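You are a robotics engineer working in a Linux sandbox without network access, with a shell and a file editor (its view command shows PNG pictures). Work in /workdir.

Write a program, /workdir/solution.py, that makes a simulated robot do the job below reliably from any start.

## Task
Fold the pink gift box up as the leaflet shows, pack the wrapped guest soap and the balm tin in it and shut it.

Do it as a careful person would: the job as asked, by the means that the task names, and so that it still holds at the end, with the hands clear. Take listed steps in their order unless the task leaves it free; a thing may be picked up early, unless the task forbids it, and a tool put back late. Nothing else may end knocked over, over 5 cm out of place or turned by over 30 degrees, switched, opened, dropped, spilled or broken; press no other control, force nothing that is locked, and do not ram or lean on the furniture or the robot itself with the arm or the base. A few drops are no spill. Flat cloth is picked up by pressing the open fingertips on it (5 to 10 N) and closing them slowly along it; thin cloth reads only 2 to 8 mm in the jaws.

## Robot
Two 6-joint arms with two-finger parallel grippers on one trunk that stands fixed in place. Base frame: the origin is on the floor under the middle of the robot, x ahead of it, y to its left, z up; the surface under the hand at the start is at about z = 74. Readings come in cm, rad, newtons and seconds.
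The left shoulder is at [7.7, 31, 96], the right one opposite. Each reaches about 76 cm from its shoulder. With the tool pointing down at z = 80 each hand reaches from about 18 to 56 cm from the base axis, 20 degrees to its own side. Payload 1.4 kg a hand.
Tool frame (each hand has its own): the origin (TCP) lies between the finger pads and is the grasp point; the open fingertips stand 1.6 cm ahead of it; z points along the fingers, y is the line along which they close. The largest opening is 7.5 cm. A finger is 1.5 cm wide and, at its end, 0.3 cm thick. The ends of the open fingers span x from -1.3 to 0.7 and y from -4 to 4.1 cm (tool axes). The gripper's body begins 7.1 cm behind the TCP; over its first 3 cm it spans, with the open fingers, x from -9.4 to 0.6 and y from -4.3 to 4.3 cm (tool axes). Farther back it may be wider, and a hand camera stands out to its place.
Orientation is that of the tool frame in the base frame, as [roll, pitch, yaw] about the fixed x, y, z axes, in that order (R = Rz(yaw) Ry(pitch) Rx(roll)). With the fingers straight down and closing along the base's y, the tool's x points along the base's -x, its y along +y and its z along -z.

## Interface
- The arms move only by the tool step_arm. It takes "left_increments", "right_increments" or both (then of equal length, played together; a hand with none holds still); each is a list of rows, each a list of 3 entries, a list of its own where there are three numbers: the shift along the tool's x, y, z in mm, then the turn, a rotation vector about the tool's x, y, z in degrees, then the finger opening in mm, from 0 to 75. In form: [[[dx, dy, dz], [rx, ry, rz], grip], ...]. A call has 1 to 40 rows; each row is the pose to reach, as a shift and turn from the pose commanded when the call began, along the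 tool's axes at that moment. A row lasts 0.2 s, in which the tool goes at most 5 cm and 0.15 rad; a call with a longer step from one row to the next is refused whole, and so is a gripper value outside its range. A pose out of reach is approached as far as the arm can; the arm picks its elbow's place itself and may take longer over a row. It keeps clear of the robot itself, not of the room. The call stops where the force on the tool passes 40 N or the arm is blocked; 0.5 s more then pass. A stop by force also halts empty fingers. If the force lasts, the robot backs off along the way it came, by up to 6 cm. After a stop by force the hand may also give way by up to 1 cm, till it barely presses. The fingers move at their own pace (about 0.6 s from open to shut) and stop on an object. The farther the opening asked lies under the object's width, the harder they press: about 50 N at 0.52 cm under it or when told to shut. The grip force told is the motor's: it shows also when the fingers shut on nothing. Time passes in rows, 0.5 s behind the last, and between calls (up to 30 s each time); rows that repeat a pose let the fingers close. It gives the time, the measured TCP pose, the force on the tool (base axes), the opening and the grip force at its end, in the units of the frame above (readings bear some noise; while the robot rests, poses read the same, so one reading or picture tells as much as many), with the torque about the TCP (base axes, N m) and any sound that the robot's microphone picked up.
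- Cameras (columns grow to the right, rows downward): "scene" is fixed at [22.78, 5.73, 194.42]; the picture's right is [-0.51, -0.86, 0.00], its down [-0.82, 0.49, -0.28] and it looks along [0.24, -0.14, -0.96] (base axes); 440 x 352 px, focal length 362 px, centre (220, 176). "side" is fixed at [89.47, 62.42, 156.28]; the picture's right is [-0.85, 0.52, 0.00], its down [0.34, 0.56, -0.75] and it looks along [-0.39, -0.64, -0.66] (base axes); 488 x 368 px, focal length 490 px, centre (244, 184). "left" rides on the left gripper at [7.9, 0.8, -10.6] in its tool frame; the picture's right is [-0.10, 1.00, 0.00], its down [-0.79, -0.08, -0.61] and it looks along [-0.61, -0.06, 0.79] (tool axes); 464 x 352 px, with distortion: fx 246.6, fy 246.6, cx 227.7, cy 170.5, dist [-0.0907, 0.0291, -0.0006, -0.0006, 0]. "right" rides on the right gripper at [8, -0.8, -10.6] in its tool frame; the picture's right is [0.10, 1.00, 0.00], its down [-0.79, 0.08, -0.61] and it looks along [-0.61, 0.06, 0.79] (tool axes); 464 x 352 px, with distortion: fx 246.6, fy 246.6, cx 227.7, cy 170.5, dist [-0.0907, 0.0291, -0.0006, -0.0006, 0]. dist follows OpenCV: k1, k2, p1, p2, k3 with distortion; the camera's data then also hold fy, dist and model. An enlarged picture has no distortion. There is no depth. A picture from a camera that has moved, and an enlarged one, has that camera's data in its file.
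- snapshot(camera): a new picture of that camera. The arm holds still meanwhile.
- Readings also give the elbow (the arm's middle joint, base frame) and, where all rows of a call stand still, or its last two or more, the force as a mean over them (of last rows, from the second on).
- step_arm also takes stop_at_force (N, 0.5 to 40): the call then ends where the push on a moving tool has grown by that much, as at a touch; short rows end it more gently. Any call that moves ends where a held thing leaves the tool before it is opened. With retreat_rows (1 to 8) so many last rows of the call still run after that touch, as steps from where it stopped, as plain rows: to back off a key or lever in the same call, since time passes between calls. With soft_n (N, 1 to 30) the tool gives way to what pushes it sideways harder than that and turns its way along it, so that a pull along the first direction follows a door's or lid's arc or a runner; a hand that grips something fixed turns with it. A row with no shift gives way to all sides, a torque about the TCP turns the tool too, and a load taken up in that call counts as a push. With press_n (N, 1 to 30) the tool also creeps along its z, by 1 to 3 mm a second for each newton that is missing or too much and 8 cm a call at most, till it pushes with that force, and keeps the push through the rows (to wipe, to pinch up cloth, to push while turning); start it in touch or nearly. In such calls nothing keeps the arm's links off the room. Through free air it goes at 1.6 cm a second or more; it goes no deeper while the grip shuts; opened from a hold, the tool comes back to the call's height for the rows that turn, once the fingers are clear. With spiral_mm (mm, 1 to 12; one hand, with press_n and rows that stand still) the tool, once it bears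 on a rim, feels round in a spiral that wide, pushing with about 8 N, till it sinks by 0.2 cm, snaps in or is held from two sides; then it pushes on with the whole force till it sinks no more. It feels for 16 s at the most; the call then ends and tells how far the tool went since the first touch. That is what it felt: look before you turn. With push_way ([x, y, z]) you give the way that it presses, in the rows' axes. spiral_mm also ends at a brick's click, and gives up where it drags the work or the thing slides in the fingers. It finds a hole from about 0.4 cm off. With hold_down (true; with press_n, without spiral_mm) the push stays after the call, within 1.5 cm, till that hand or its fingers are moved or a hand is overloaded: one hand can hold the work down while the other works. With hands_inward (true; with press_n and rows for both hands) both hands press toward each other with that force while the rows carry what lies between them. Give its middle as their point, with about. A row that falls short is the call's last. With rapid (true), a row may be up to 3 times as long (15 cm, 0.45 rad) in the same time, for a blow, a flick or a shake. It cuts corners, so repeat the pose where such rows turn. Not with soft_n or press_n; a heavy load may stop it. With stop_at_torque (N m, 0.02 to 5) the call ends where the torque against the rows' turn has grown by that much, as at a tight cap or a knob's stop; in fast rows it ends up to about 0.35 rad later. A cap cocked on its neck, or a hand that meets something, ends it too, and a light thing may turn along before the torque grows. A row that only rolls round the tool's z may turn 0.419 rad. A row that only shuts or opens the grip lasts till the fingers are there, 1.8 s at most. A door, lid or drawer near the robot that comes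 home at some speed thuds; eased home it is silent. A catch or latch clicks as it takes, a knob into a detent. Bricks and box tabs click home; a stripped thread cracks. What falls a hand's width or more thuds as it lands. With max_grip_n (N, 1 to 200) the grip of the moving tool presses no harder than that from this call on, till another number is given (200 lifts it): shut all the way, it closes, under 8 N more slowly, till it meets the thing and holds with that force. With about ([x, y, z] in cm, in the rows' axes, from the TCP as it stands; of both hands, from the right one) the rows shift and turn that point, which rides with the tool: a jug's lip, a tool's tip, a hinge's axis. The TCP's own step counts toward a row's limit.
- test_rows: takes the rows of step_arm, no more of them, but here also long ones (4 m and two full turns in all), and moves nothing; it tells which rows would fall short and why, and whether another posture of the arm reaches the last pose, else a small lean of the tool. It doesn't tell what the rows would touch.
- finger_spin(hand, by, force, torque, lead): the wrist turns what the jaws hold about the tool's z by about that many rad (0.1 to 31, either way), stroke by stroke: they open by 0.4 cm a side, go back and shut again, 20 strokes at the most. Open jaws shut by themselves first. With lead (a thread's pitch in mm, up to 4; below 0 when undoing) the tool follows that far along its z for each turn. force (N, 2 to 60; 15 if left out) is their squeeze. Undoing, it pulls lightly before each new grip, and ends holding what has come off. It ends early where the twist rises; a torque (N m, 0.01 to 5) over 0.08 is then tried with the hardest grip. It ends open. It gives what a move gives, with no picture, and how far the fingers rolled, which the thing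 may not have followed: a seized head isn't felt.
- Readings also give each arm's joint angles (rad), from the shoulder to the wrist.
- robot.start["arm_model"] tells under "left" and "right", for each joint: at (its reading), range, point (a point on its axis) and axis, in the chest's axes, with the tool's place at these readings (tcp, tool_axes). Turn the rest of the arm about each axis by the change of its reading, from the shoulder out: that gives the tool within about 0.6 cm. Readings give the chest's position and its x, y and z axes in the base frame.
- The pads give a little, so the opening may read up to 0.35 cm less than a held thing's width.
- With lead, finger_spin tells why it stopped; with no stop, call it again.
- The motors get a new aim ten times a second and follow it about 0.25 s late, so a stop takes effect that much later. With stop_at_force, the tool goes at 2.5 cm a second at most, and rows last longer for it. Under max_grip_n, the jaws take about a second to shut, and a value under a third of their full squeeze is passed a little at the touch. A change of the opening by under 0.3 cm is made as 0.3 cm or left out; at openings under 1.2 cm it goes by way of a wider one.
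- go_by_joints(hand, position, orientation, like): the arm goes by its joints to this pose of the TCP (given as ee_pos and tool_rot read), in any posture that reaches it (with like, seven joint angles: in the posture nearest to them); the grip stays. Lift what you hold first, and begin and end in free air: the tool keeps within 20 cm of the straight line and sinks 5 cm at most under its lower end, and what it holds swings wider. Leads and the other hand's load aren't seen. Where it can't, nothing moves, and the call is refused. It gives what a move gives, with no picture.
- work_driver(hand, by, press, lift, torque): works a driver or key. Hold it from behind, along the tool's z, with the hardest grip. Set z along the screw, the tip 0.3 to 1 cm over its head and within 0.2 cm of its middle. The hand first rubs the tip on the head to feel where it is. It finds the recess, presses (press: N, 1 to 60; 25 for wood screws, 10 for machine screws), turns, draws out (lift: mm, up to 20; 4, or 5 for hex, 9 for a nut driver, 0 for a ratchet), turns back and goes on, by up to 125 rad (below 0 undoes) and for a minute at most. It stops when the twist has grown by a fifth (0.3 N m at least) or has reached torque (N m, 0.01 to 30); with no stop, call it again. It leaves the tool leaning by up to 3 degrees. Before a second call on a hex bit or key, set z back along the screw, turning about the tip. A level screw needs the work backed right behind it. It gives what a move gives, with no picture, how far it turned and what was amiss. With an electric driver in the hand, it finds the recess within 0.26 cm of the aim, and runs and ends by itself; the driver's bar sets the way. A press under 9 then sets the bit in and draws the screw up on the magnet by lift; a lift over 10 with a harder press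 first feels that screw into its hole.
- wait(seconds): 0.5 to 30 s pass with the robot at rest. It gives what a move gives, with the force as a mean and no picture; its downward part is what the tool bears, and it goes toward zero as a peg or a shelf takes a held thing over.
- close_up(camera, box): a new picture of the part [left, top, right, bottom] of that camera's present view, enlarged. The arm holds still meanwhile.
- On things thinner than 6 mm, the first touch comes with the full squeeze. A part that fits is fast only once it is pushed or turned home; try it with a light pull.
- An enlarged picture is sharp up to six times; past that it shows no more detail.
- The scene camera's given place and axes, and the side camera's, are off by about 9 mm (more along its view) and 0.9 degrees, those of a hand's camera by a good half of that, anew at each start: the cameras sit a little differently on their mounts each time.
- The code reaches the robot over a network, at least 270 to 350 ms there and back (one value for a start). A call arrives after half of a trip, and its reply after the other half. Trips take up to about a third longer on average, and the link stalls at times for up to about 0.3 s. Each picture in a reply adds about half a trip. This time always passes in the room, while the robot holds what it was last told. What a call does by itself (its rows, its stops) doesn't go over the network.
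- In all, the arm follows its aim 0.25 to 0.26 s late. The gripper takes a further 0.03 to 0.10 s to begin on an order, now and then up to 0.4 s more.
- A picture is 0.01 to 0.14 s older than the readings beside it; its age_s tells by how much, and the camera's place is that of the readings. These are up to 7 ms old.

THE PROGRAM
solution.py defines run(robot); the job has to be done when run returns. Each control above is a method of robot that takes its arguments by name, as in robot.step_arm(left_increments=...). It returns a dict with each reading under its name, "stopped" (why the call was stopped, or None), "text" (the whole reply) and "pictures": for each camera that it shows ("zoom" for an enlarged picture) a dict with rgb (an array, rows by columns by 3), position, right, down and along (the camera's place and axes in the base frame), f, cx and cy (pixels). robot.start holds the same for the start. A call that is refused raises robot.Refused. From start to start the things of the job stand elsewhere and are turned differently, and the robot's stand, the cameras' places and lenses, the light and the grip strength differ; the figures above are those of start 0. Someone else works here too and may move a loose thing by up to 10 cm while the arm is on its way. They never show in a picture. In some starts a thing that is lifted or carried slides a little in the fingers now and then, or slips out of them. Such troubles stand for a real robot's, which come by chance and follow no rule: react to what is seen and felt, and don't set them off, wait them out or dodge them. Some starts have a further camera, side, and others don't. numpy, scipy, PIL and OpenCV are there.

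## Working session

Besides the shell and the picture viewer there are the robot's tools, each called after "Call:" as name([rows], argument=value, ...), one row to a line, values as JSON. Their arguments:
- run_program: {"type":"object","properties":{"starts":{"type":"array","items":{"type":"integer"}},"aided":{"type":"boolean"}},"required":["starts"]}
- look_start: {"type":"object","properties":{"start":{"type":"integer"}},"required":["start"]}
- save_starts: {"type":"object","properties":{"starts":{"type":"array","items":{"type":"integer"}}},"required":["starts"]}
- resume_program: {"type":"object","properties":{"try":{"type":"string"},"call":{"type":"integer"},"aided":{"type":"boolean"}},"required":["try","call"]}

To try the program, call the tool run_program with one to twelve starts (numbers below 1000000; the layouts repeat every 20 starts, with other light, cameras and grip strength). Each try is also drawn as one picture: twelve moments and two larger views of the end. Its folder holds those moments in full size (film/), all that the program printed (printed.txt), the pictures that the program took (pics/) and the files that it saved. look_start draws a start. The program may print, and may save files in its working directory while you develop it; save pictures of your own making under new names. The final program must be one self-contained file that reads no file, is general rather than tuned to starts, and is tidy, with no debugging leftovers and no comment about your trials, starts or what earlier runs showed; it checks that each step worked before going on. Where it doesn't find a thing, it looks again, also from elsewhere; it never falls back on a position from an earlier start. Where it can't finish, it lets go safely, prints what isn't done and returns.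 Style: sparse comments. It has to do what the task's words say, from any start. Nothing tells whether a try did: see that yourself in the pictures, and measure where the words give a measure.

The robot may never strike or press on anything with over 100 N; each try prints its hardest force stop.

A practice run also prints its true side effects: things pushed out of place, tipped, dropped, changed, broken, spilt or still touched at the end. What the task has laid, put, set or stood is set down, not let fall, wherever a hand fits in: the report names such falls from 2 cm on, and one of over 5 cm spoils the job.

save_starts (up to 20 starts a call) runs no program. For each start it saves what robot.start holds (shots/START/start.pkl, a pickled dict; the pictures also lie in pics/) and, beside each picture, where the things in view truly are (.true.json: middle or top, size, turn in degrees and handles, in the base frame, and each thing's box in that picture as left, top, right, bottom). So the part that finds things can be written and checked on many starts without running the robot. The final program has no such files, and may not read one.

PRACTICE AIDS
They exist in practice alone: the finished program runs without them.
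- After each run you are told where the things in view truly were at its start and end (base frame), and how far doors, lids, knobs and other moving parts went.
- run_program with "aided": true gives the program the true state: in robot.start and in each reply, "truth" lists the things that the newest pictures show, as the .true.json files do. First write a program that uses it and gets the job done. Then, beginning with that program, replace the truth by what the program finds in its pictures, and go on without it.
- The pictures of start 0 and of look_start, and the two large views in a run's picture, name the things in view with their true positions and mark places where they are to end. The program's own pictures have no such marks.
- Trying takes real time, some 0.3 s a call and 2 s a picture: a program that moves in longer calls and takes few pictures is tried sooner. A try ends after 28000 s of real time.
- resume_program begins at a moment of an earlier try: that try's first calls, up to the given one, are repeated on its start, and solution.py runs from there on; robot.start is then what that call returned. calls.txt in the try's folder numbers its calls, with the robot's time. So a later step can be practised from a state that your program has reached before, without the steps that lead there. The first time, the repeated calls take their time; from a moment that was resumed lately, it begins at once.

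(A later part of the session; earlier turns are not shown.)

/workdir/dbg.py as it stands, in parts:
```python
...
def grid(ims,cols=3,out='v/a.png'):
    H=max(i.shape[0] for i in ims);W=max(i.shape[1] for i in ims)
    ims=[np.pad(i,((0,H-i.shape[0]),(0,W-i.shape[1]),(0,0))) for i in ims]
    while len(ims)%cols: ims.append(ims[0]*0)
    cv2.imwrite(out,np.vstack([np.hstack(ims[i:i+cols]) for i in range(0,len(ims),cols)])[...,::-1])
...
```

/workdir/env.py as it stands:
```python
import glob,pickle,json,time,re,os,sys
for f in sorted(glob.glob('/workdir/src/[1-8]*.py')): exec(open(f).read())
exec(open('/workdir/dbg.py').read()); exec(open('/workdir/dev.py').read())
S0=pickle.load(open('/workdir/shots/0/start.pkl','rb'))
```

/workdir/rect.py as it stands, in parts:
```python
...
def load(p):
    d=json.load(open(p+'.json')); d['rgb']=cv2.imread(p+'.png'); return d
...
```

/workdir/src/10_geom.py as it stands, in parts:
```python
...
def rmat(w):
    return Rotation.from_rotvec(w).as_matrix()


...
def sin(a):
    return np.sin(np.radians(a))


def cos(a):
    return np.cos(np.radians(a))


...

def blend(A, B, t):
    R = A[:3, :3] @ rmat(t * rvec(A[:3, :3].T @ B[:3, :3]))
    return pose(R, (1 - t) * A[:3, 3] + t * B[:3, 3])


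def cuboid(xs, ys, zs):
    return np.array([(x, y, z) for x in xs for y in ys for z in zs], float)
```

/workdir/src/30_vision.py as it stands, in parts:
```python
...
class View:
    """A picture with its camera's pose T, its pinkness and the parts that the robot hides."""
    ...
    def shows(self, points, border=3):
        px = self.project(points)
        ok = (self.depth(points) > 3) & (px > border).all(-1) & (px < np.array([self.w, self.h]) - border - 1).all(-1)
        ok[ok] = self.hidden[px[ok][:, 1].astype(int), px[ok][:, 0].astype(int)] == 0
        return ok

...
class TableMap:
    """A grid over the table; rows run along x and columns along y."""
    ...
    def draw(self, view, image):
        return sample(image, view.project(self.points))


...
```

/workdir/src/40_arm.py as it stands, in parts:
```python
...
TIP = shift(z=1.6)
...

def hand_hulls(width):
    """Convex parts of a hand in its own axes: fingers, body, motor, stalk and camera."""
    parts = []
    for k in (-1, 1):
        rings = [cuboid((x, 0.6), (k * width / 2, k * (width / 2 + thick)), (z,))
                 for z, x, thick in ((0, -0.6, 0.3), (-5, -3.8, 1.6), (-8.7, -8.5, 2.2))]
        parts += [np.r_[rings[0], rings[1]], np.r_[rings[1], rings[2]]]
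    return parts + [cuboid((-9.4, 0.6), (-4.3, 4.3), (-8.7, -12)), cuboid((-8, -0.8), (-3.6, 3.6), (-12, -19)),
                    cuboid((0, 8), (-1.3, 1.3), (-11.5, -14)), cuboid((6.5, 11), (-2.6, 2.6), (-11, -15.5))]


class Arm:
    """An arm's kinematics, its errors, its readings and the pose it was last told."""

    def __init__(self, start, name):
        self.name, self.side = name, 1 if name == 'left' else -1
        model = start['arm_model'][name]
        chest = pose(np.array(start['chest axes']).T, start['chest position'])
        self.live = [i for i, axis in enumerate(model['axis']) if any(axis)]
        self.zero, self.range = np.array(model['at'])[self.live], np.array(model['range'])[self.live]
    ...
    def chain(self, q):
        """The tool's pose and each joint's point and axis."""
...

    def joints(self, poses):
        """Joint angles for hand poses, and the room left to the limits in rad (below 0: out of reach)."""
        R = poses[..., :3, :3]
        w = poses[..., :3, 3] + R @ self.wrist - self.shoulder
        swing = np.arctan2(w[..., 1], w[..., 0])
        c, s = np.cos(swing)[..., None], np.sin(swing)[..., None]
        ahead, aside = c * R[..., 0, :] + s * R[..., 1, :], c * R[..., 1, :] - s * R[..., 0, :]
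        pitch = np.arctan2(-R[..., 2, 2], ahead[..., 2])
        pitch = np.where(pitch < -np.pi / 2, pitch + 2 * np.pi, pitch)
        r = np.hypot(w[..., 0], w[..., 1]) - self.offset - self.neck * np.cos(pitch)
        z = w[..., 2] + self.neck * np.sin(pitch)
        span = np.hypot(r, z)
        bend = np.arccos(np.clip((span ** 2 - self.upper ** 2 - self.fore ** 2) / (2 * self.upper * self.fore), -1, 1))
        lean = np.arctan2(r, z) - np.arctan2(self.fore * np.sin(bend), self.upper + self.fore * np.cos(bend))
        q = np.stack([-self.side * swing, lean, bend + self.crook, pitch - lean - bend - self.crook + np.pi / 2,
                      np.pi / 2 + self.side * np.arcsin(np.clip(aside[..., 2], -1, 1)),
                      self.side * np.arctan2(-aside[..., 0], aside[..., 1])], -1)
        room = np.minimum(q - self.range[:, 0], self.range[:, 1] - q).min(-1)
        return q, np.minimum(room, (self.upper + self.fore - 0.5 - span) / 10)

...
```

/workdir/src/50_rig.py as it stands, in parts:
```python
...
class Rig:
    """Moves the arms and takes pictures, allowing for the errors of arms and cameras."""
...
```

View /workdir/start0/pics/000_side.png

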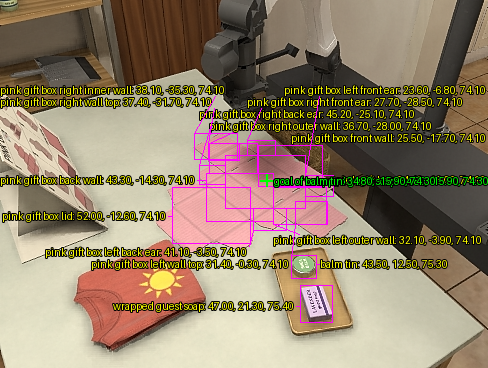

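```bash
cd /workdir && ls runs | tail -30; ls runs/029_start4/pics runs/029_start4/film; cat runs/029_start4/printed.txt | cut -c1-220 | head -70
```

```text
008_start11
008_start14
008_start19
008_start22
008_start4
009_start13
009_start4
010_start4
011_start4
012_start4
013_start4
014_start4
015_start4
016_start4
017_start4
018_start4
019_start4
020_start4
021_start4
022_start4
023_start4
024_start4
025_start4
026_start4
027_start4
028_start4
029_start4
030_start4
031_start4
032_start4
runs/029_start4/film:
00_65s.png
01_70s.png
02_84s.png
03_91s.png
04_98s.png
05_109s.png
06_117s.png
07_132s.png
08_141s.png
09_150s.png
10_188s.png
11_197s.png

runs/029_start4/pics:
088_side.json
088_side.png
nudge [6.31 0.22] front=1 tau [ 2.03 -2.36 -2.26 -1.47 -0.86  0.3 ] Kdq [ 2.24 -4.77  3.64 -1.42 -0.68  0.27] F [-7.41 -1.19  2.27]
off [ 7.41 -0.06] front=1 tau [-0.01  2.99  2.26  0.76  0.15 -0.22] Kdq [-0.48  0.39  3.66 -0.16  0.2  -0.15] F [ 2.28  2.36 -4.89]
1.1
in [6.15 0.11] front=1 tau [ 3.55 -0.71 -2.54 -2.52 -1.24  0.5 ] Kdq [ 3.61 -1.71  0.3  -2.07 -1.07  0.4 ] F [-12.68  -1.52  -2.86]
[0.72 1.15 0.94 0.9  1.34 0.71] [[ 0.69  0.1  -0.19]
 [ 0.1   0.79 -0.07]
 [-0.19 -0.07  0.36]]
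14 [6.07 0.71] front=5 tau [ 4.01 -1.93 -2.   -1.23 -1.59  0.41] Kdq [ 3.43 -5.18 -0.12 -2.15 -1.56  0.47] F [-9.66  2.27  1.89]
30 [6.03 1.45] front=12 tau [ 4.4  -0.73 -0.45 -0.2  -1.61  0.31] Kdq [ 2.93 -3.83 -0.98 -1.74 -1.52  0.41] F [-7.15  5.34  0.96]
45 [6.04 1.78] front=15 tau [ 2.27 -2.04 -3.52 -2.45 -0.94  0.39] Kdq [ 2.67 -3.92 -0.18 -1.43 -1.29  0.46] F [-11.25  -3.4    0.54]
65 [5.96 1.87] front=15 tau [ 3.64 -1.27 -1.49 -0.91 -1.38  0.4 ] Kdq [ 3.37 -3.47 -0.99 -1.66 -1.4   0.54] F [-8.71  2.38  1.3 ]
90 [1.28 3.31] front=63 tau [ 3.07 -0.85 -1.12 -0.72 -0.9   0.21] Kdq [ 1.81 -2.12  0.34 -1.17 -0.77  0.34] F [-6.98  1.9   0.52]
130 [0.11 0.67] front=59 tau [ 2.14 -0.82 -2.18 -1.51 -0.47  0.18] Kdq [ 2.58 -1.46 -0.32 -1.13 -0.73  0.19] F [-8.18 -1.55 -1.48]
  rest [3.96 2.59] front=35 tau [ 0.55 -0.65  0.23  0.23 -0.54 -0.  ] Kdq [-0.49 -1.32  0.23 -0.16 -0.18 -0.01] F [0.77 2.13 2.46]
150 [-2.48  2.2 ] front=137 Lfe=-5 Rfe=-5 tau [ 1.82  2.62 -0.2  -1.14 -0.02  0.21] Kdq [ 1.87  3.16  0.27 -0.67 -0.1   0.12] F [-8.48 -2.19 -7.86]
  rest [2.82 4.01] front=74 Lfe=-1 Rfe=-1 tau [ 0.03  0.56  0.41  0.12  0.08 -0.07] Kdq [-0.58 -0.61  1.13 -0.1  -0.13  0.  ] F [ 0.14  0.2  -1.04]
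165 [-3.57  2.56] front=143 Lfe=-18 Rfe=-18 tau [ 1.38  4.61  0.91 -1.11  0.32  0.05] Kdq [ 1.54  4.68  3.34 -0.75  0.2   0.07] F [ -8.5   -3.4  -11.81]
  rest [2.28 4.26] front=81 Lfe=-6 Rfe=-6 tau [-0.01 -0.69 -0.65 -0.26 -0.07  0.1 ] Kdq [-0.68 -0.48  0.36 -0.03 -0.11  0.  ] F [-0.72 -0.57  1.15]
175 [-3.71  2.39] front=146 Lfe=-26 Rfe=-26 tau [ 1.11  6.48  2.44 -0.52  0.46 -0.05] Kdq [ 1.66  5.49  4.56 -0.75  0.34  0.08] F [ -6.49  -2.7  -14.53]
  rest [1.87 4.24] front=85 Lfe=-10 Rfe=-10 tau [-0.07  0.44  0.53  0.23 -0.01 -0.06] Kdq [-0.59 -1.1   0.74 -0.01 -0.11 -0.03] F [ 0.88  0.64 -0.36]
182 [-3.87  2.32] front=148 Lfe=-32 Rfe=-32 tau [ 1.97  7.77  3.96  0.44  0.05 -0.13] Kdq [ 1.43  6.95  3.64 -0.55  0.42  0.04] F [ -4.87   0.87 -15.32]
  rest [1.69 4.2 ] front=88 Lfe=-15 Rfe=-15 tau [-0.06  0.14  0.39  0.22 -0.07 -0.04] Kdq [-0.56 -1.24  0.69 -0.04 -0.15 -0.03] F [1.03 0.72 0.21]
## checkpoint up call 66 t=155
later [1.69 4.2 ] front=88 Lfe=-15 Rfe=-15 tau [-0.09  0.1   0.35  0.18 -0.02 -0.06] Kdq [-0.56 -1.24  0.69 -0.04 -0.15 -0.03] F [0.91 0.49 0.06]
70 [1.14 4.04] front=70 Lfe=-15 Rfe=-15 tau [-0.63  0.47  1.09  0.91  0.18 -0.18] Kdq [-0.76 -1.9   2.24  0.15  0.1  -0.08] F [3.47 1.39 0.31]
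  rest [-2.25  4.48] front=70 Lfe=-15 Rfe=-15 tau [ 0.22 -0.96 -1.16 -0.86 -0.05  0.16] Kdq [ 0.02 -1.5   2.74 -0.19  0.03  0.03] F [-2.82 -1.61  0.76]
50 [2.52 3.31] front=49 Lfe=-6 Rfe=-6 tau [-0.98 -0.34 -0.04  0.19  0.34 -0.12] Kdq [-1.1  -1.16  2.45  0.38  0.22 -0.19] F [ 1.87 -0.85  1.11]
  rest [-2.17  4.38] front=70 Lfe=-11 Rfe=-11 tau [ 0.55  0.03 -0.   -0.02 -0.14  0.05] Kdq [ 0.23 -0.93  1.26 -0.03  0.04  0.03] F [-0.6   0.62 -0.1 ]
30 [3.91 1.84] front=20 Lfe=-2 Rfe=-2 tau [-1.2   1.44  1.81  1.14  0.44 -0.26] Kdq [-1.17 -1.01  3.18  0.39  0.13 -0.14] F [ 4.79  0.83 -1.15]
  rest [-2.1   4.31] front=47 Lfe=-5 Rfe=-5 tau [ 0.11 -0.77 -1.16 -0.96 -0.01  0.17] Kdq [ 0.22 -0.95  1.08 -0.01  0.03  0.09] F [-3.08 -2.08  0.26]
```

View /workdir/v/scenes0.png

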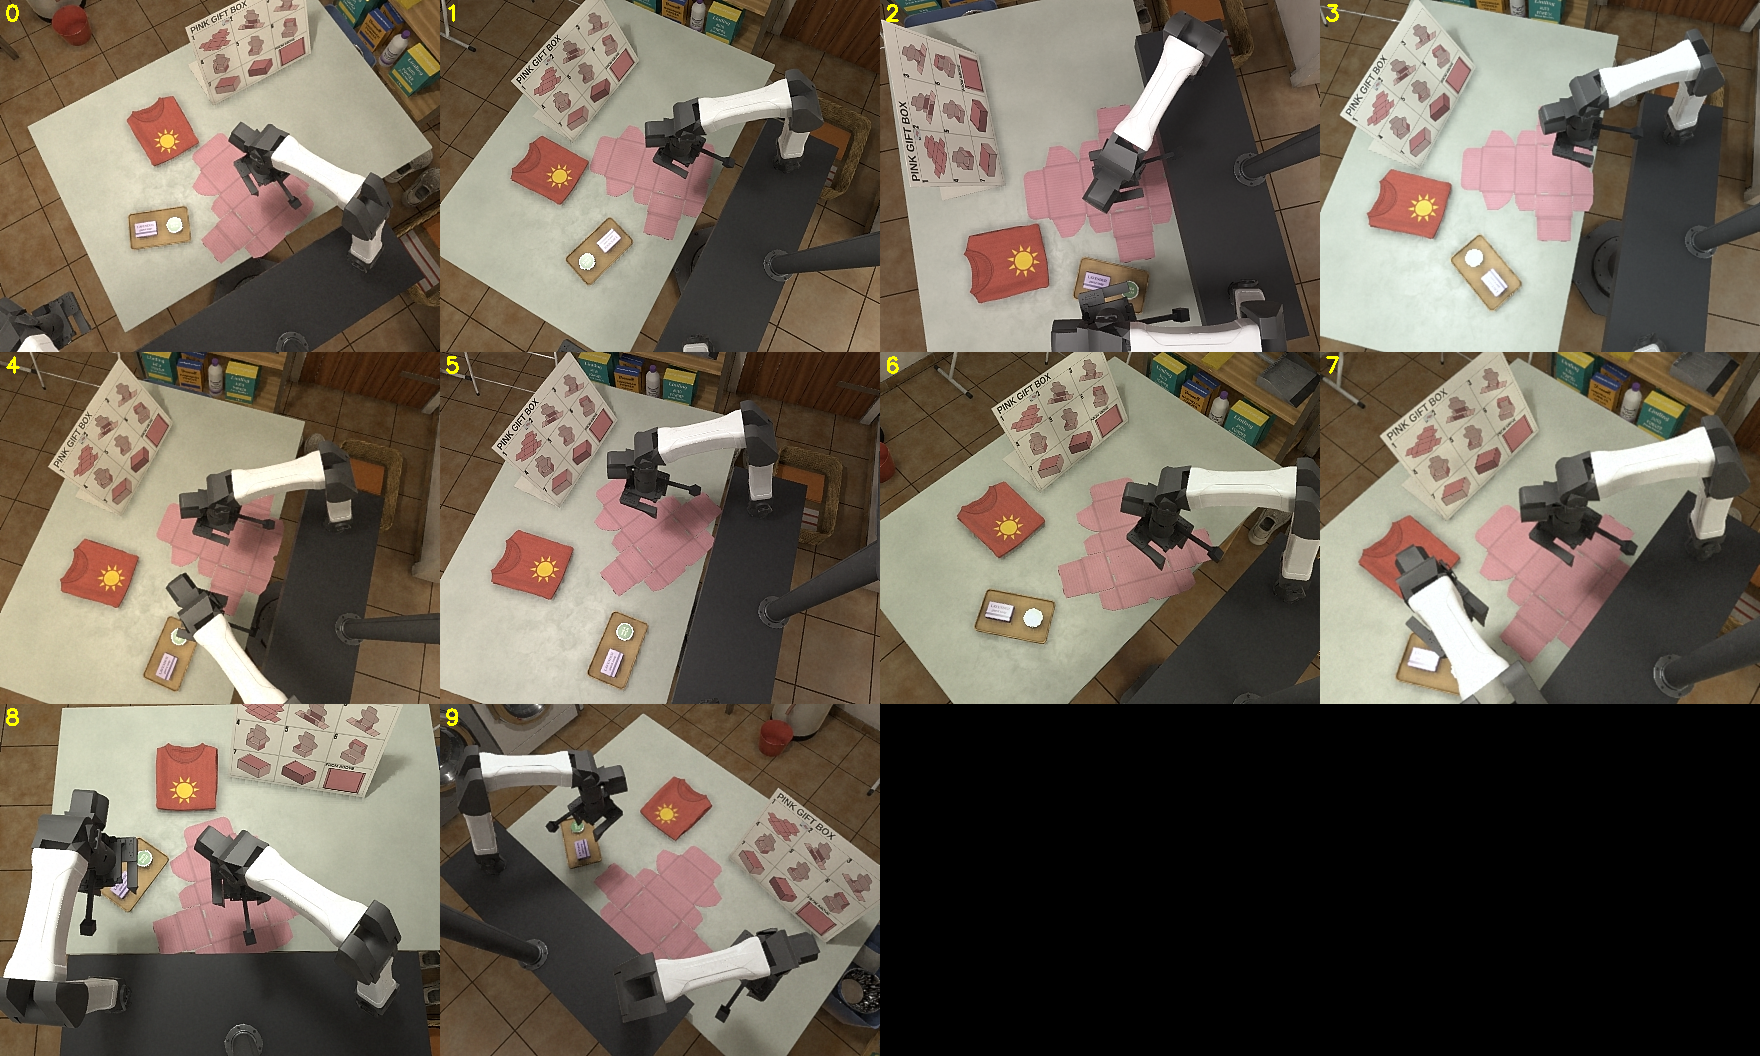

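```bash
cd /workdir && cat dbg.py ex/e9.py; python - <<'E'
exec(open('env.py').read())
a=Arm(S0,'left'); print(np.degrees(a.range), a.shoulder, a.wrist, a.upper,a.fore)
d=json.load(open(glob.glob('shots/0/pics/*scene.true.json')[0]))
for t in (d if isinstance(d,list) else d.get('things',d)): print(str(t)[:330])
E
```

```text
import glob,pickle
def getlog(tag='-'):
    run=sorted(glob.glob('runs/*'))[-1] if tag=='-' else sorted(glob.glob(f'runs/{tag}*'))[-1]
    return pickle.load(open(glob.glob(run+'/**/log.pkl',recursive=True)[0],'rb'))
def true_state(things):
    T={t['name'].replace('pink gift box','box').strip():t for t in things}
    b=T['box']; c=np.array(b['centre']); yaw=b['yaw']+90
    ref={'left wall top':(0,15.98),'right wall top':(0,-15.98),'left outer wall':(0,12.24),'right outer wall':(0,-12.24),'back wall':(9.05,0),'front wall':(-9.05,0),'left back ear':(8.91,11),'right back ear':(8.91,-11),'left front ear':(-8.92,11),'right front ear':(-8.92,-11),'lid':(17.92,0),'left inner wall':(0,19.66),'right inner wall':(0,-19.66)}
    A=[(0,0)];Bq=[c[:2]]
    for k,v in ref.items():
        if 'box '+k in T: A.append(v);Bq.append(T['box '+k]['centre'][:2])
    A=np.array(A)@[1,1j];Bq=np.array(Bq)@[1,1j]
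    r=np.sum((Bq-Bq.mean())*np.conj(A-A.mean())); r/=abs(r); o=Bq.mean()-r*A.mean()
    return dict(x=o.real,y=o.imag,z=74.0,yaw=np.degrees(np.angle(r)))
def draw(view,rim=None,state=None,k=1):
    im=view.rgb.copy(); im[view.hidden>0]=im[view.hidden>0]//2+np.array([0,0,60],np.uint8)
    im=cv2.resize(im,None,fx=k,fy=k,interpolation=cv2.INTER_CUBIC)
    if rim is None and state is not None: rim=match_rim(view,state,3)
    if rim is not None:
        for p,w,o in zip(rim['px'],rim['weight'],rim['offset']):
            cv2.circle(im,tuple(np.round((p+.5)*k-.5).astype(int)),1,(0,255,0) if w>.3 and abs(o)<2 else (255,255,0),-1)
    return im
def grid(ims,cols=3,out='v/a.png'):
    H=max(i.shape[0] for i in ims);W=max(i.shape[1] for i in ims)
    ims=[np.pad(i,((0,H-i.shape[0]),(0,W-i.shape[1]),(0,0))) for i in ims]
    while len(ims)%cols: ims.append(ims[0]*0)
    cv2.imwrite(out,np.vstack([np.hstack(ims[i:i+cols]) for i in range(0,len(ims),cols)])[...,::-1])
def tool(r,h): return pose(Rot.from_euler('xyz',r[h+'_tool_rot']).as_matrix(),r[h+'_ee_pos'])
def run(robot):
    robot=Spy(robot); rig,ex=restore('/workdir/runs/012_start4/ck_cal.pkl',robot); robot.set_gauge(ex['box'])
    L,R=rig.arms; box=robot.box(); goal=dict(x=39,y=-17,yaw=-95)
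    H={L:(rx(-35)@DOWN,(-3,7,.3)),R:(rx(15)@ry(-15)@DOWN,(18,-5,.3))}
    at=lambda a,B,dz=0: pose(H[a][0],apply(B,H[a][1])+(0,0,dz))
    for _ in range(2):
        Bs=[blend(box_axes(box),box_axes(goal),t) for t in np.linspace(0,1,3+int(abs(goal['yaw']-box['yaw'])/8))]
        rig.travel({a:Step(at(a,Bs[0],2),0) for a in H},2)
        paths={}
        for a in H:
            paths[a]=[Step(at(a,Bs[0])),Step(at(a,Bs[0]),force=(0,0,-4))]
            for A,B in zip(Bs,Bs[1:]):
                d=at(a,B)[:3,3]-at(a,A)[:3,3]; paths[a].append(Step(at(a,B),force=2.2*d/norm(d)+(0,0,-4)))
            paths[a]+=[Step(at(a,Bs[-1])),Step(at(a,Bs[-1],3))]
        rig.move(paths,pace=1.0); box=robot.box(); print('dragged',fmt(box))
    checkpoint('drag',rig,box=box)
    B=box_axes(box)
    def S(u,z,tilt,v=0,force=(0,0,0),grip=0): return Step(B@pose(rx(10*(tilt>12))@ry(tilt)@rz(90)@DOWN,(u,v,z)),grip,B[:3,:3]@force)
    rig.travel({L:S(-3.5,2.5,-50),R:S(31,2,5)})
    rig.move({L:[S(-3.5,.3,-50),S(-3.5,.3,-50,force=(0,0,-9))],R:[S(31,0,5),S(31,0,5,force=(0,0,-1.5))]},pace=.7)
    rig.move({R:[S(29.5,0,5,force=(-2,0,-.7))]},pace=.4); print('in',tipin(R,box),R.force,robot.angles())
    def arc(r,a): return 5.65+r*cos(a),r*sin(a)
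    for a,r,t in((5,23.4,5),(12,23.3,5),(20,23,10),(28,22.3,20),(35,21,30)):
        rig.move({R:[S(*arc(r,a),t)]},pace=.8); print(a,tipin(R,box),robot.angles())
    rig.robot.snapshot(camera='side')
    for u,z,t in((20,10,45),(16,8,55),(12,5,60),(9.5,4.2,60)):
        rig.move({R:[S(u,z,t)]},pace=1); print(u,z,tipin(R,box),robot.angles())
    rig.robot.snapshot(camera='side')
    def push(a,r=5):
        u,z=arc(r,a); f=.085*np.radians(a)/r*100; n=np.array([-sin(a),0,cos(a)])
        return S(u-.3*n[0],z-.3*n[2],np.interp(a,[45,90,130,175],[60,45,25,5]),force=f*n)
    for a in (70,90,110,130):
        rig.move({R:[push(a)]},pace=1); print(a,tipin(R,box),robot.angles(),fmt(robot.box())[:26])
    rig.robot.snapshot(camera='side')
    checkpoint('130',rig,box=box)
    rig.move({L:[S(-3.5,.5,-50),S(-9,2,-50),S(-21,3,-50)]}); print('out',robot.angles(),fmt(robot.box())[:26])
    for a in (145,160,170,178):
        rig.move({R:[push(a)]},pace=1); print(a,tipin(R,box),robot.angles(),fmt(robot.box())[:26])
    rig.robot.snapshot(camera='side')
    checkpoint('178',rig,box=box)
    for a in (160,140,120,100,80,60):
        s=push(a); s.force*=max(0,(a-85)/90)*178/a
        rig.move({R:[s]},pace=1); print(a,tipin(R,box),robot.angles(),fmt(robot.box())[:26])
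    rig.robot.snapshot(camera='side')
    checkpoint('up',rig,box=box)
[[-148.  173.]
 [ -88.  118.]
 [   2.  175.]
 [ -88.   88.]
 [   2.  178.]
 [-118.  118.]] [ 6.02 30.   96.  ] [ -4.4    0.   -18.23] 26.399062503952976 25.228822826640165
{'name': 'pink gift box', 'centre': [34.4, -16.0, 74.1], 'size': [17.6, 11.3, 0.3], 'yaw': -79.0, 'tilt': 0, 'foot_top_z': [74.0, 74.3], 'box': [232, 182, 290, 236]}
{'name': 'wrapped guest soap', 'centre': [47.0, 21.3, 75.4], 'size': [7.0, 4.5, 2.0], 'yaw': -112.0, 'tilt': 0, 'foot_top_z': [74.4, 76.4], 'box': [135, 221, 158, 238]}
{'name': 'pink gift box inside', 'top': [34.8, -15.9, 74.3], 'size': [13.2, 8.6], 'yaw': -79.0}
{'name': 'balm tin', 'centre': [43.5, 12.5, 75.3], 'size': [5.0, 5.0, 1.8], 'yaw': -112.0, 'tilt': 0, 'foot_top_z': [74.4, 76.2], 'box': [167, 217, 183, 233]}
{'name': 'pink gift box back wall', 'centre': [43.3, -14.3, 74.1], 'moves': 'turns', 'axis': [0.19, -0.98, 0.0], 'pivot': [39.9, -14.9, 74.1], 'now': -0.0, 'shut_open': [90.0, 0.0], 'box': [219, 174, 259, 210]}
{'name': 'pink gift box front wall', 'centre': [25.5, -17.7, 74.1], 'moves': 'turns', 'axis': [-0.19, 0.98, 0.0], 'pivot': [28.8, -17.0, 74.1], 'now': 0.0, 'shut_open': [90.0, 0.0], 'box': [255, 205, 307, 251]}
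{'name': 'pink gift box right outer wall', 'centre': [36.7, -28.0, 74.1], 'moves': 'turns', 'axis': [-0.98, -0.19, 0.0], 'pivot': [36.1, -24.6, 74.1], 'now': -0.0, 'shut_open': [90.0, 0.0], 'box': [275, 174, 308, 198]}
{'name': 'pink gift box right back ear', 'centre': [45.2, -25.1, 74.1], 'handles': [[45.2, -27.1, 74.1]], 'moves': 'turns', 'axis': [-0.98, -0.19, 0.0], 'pivot': [45.0, -22.6, 74.1], 'now': 0.0, 'shut_open': [90.0, 0.0]}
{'name': 'pink gift box left outer wall', 'centre': [32.1, -3.9, 74.1], 'moves': 'turns', 'axis': [0.98, 0.19, 0.0], 'pivot': [32.7, -7.3, 74.1], 'now': -0.0, 'shut_open': [90.0, 0.0], 'box': [216, 211, 254, 250]}
{'name': 'pink gift box left back ear', 'centre': [41.1, -3.5, 74.1], 'handles': [[40.3, -1.7, 74.1]], 'moves': 'turns', 'axis': [0.98, 0.19, 0.0], 'pivot': [41.8, -5.9, 74.1], 'now': 0.0, 'shut_open': [90.0, 0.0], 'box': [211, 195, 232, 219]}
{'name': 'pink gift box right front ear', 'centre': [27.7, -28.5, 74.1], 'handles': [[28.5, -30.3, 74.1]], 'moves': 'turns', 'axis': [-0.98, -0.19, 0.0], 'pivot': [27.0, -26.0, 74.1], 'now': -0.0, 'shut_open': [90.0, 0.0], 'box': [298, 194, 314, 217]}
{'name': 'pink gift box right wall top', 'centre': [37.4, -31.7, 74.1], 'moves': 'turns', 'axis': [-0.98, -0.19, 0.0], 'pivot': [37.3, -31.3, 74.1], 'now': 0.0, 'shut_open': [90.0, 0.0]}
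{'name': 'pink gift box left front ear', 'centre': [23.6, -6.8, 74.1], 'handles': [[23.6, -4.9, 74.1]], 'moves': 'turns', 'axis': [0.98, 0.19, 0.0], 'pivot': [23.8, -9.3, 74.1], 'now': -0.0, 'shut_open': [90.0, 0.0], 'box': [245, 237, 268, 258]}
{'name': 'pink gift box lid', 'centre': [52.0, -12.6, 74.1], 'moves': 'turns', 'axis': [0.19, -0.98, 0.0], 'pivot': [46.6, -13.6, 74.1], 'now': -0.0, 'shut_open': [90.0, 0.0], 'box': [200, 144, 245, 193]}
{'name': 'pink gift box left wall top', 'centre': [31.4, -0.3, 74.1], 'moves': 'turns', 'axis': [0.98, 0.19, 0.0], 'pivot': [31.5, -0.6, 74.1], 'now': 0.0, 'shut_open': [90.0, 0.0], 'box': [216, 225, 238, 250]}
{'name': 'pink gift box right inner wall', 'centre': [38.1, -35.3, 74.1], 'handles': [[38.6, -37.8, 74.1]], 'moves': 'turns', 'axis': [-0.98, -0.19, 0.0], 'pivot': [37.5, -32.0, 74.1], 'now': 0.0, 'shut_open': [90.0, 0.0]}
```

```bash
cd /workdir && cat > t11.py <<'E'
exec(open('env.py').read())
ims=[]
class FakeRobot:
    def __init__(s,st): s.start=st
for n in range(20):
    S=pickle.load(open(f'shots/{n}/start.pkl','rb')); rig=Rig(FakeRobot(S))
    v=View(rig.scene_picture,rig.scene_pose)
    g=TableMap(0.5); im=g.draw(v,v.rgb)*v.shows(g.points,0)[...,None]
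    im=np.ascontiguousarray(im[::-1,::-1])[20:200,30:300].copy()
    for x in range(0,90,10): cv2.line(im,(0,int((100-x)*2)-20),(6,int((100-x)*2)-20),(0,255,255),1)
    for y in range(-70,60,10): cv2.line(im,(int((70-y)*2)-30,172),(int((70-y)*2)-30,179),(0,255,255) if y else (255,0,0),1)
    cv2.putText(im,str(n),(10,16),0,.5,(255,255,0),1); ims.append(im)
grid(ims,5)
E
python t11.py
```

```text
(no output)
```

View /workdir/v/a.png

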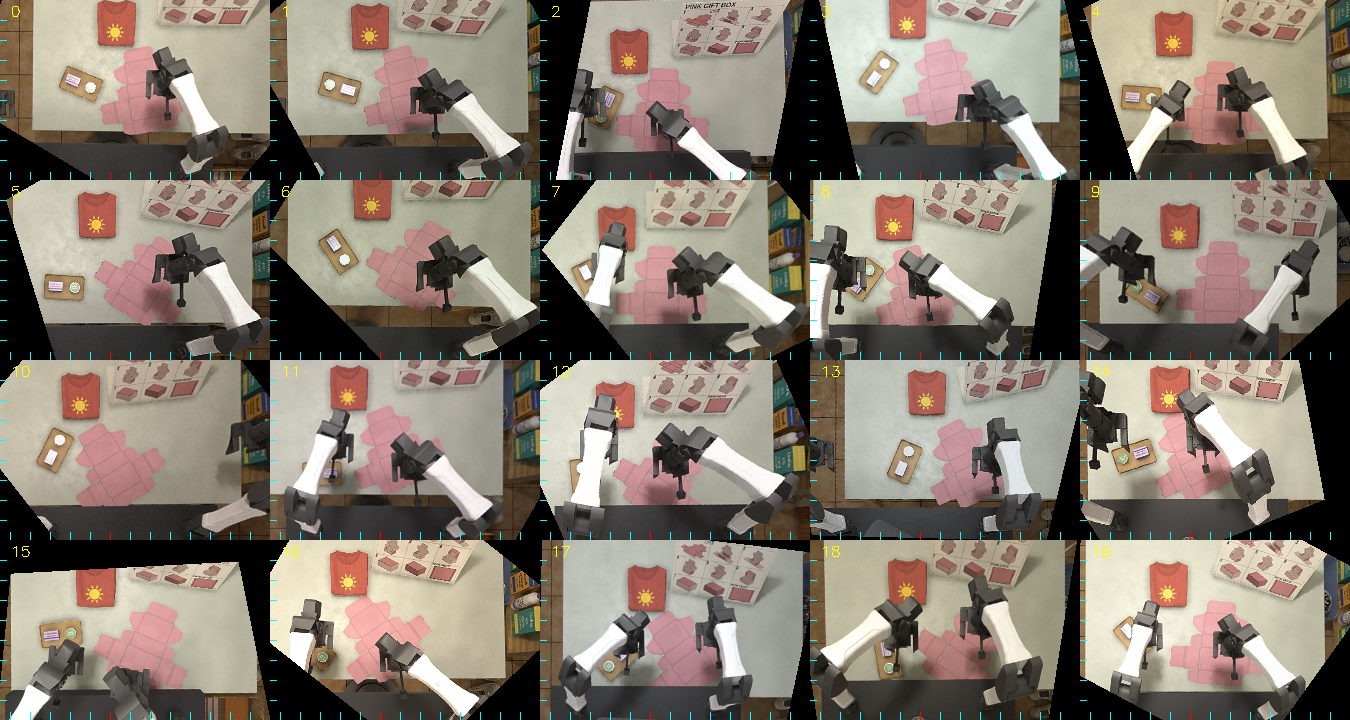

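```bash
cd /workdir
python - <<'E'
import re
s=open('/workdir/src/40_arm.py').read()
old=s[s.index("def hand_hulls"):s.index("class Arm:")]
new=old+'''def hand_balls(width):
    """Balls that fill a hand, as rows of x, y, z and radius in its own axes."""
    balls = []
    for z in (-0.15, -0.9, -1.7, -2.7, -3.8, -5, -6.3, -7.6):
        r, x = (np.interp(-z, (0, 5, 8.7), values) for values in ((0.15, 0.8, 1.1), (-0.6, -3.8, -8.5)))
        balls += [(x, k * (width / 2 + r), z, r) for x in np.linspace(x + r, 0.6 - r, 2 + int(-z / 2.6)) for k in (-1, 1)]
    balls += [(*p, 1.8) for p in cuboid((-7.8, -4.4, -1), (-2.7, 0, 2.7), (-10.4,))]
    balls += [(x, 0, -12.6, 1.3) for x in (1.5, 3.5, 5.5)]
    return np.array(balls + [(8.7, 0, -13, 2.3), (-4.4, 0, -14, 3.8), (-4.4, 0, -18.2, 4)])


'''
s=s.replace(old,new)
s=s.replace('''    def joints(self, poses):''','''    def poses(self, qs):
        """The hand's poses for many sets of joint angles."""
        T = np.eye(4)
        for point, axis, angles in zip(self.points, self.axes, (qs - self.zero).T):
            turn = np.tile(np.eye(4), (len(qs), 1, 1))
            turn[:, :3, :3] = rmat(np.outer(angles, axis))
            turn[:, :3, 3] = point - turn[:, :3, :3] @ point
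            T = T @ turn
        return T @ self.home @ TIP

    def balls(self, poses, width):
        """Centres and radii of balls that fill the hand and the forearm at these poses."""
        hand, q = hand_balls(width), self.joints(poses)[0]
        centres = spread(poses, hand[:, :3])
        swing, lean = -self.side * q[:, 0], q[:, 1]
        r = self.offset + self.upper * np.sin(lean)
        elbow = self.shoulder + np.c_[r * np.cos(swing), r * np.sin(swing), self.upper * np.cos(lean)]
        pitch = q[:, 1] + q[:, 2] + q[:, 3] - np.pi / 2
        wrist = centres[:, -1] - self.neck * np.c_[np.cos(pitch) * np.cos(swing), np.cos(pitch) * np.sin(swing), -np.sin(pitch)]
        forearm = np.stack([wrist + t * (elbow - wrist) for t in np.linspace(0, 1, 6)], 1)
        return np.concatenate([centres, forearm], 1), np.r_[hand[:, 3], [4.5] * 6]

    def joints(self, poses):''')
open('/workdir/src/40_arm.py','w').write(s)
s=open('/workdir/src/10_geom.py').read()
s=s.replace('''def blend(''','''def spread(poses, points):
    return points @ np.swapaxes(poses[..., :3, :3], -1, -2) + poses[..., None, :3, 3]


def blend(''')
open('/workdir/src/10_geom.py','w').write(s)
s=open('/workdir/src/50_rig.py').read()
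s=s.replace("spread","scatter")
open('/workdir/src/50_rig.py','w').write(s)
E
python - <<'E'
exec(open('/workdir/env.py').read())
a=Arm(S0,'left'); print(a.neck,a.offset,a.crook)
q=np.array([[.4,.6,1.2,.5,1.1,.3]]); T=a.poses(q); c,r=a.balls(T,0); _,p,_=a.chain(q[0]); print(c[0,-7:],p,len(r))
E
```

```text
7.3963689323164346 2.001911458760591 0.2401285438209128
[[ 49.91  11.4  113.12]
 [ 44.83  13.55 118.04]
 [ 40.18  15.53 117.99]
 [ 35.53  17.5  117.94]
 [ 30.89  19.47 117.89]
 [ 26.24  21.44 117.84]
 [ 21.59  23.41 117.79]] [[  6.02  30.    91.91]
 [  7.86  29.21  96.  ]
 [ 21.59  23.41 117.79]
 [ 44.82  13.58 118.07]
 [ 52.32  10.4  116.09]
 [ 51.44   9.03 111.04]] 67
```

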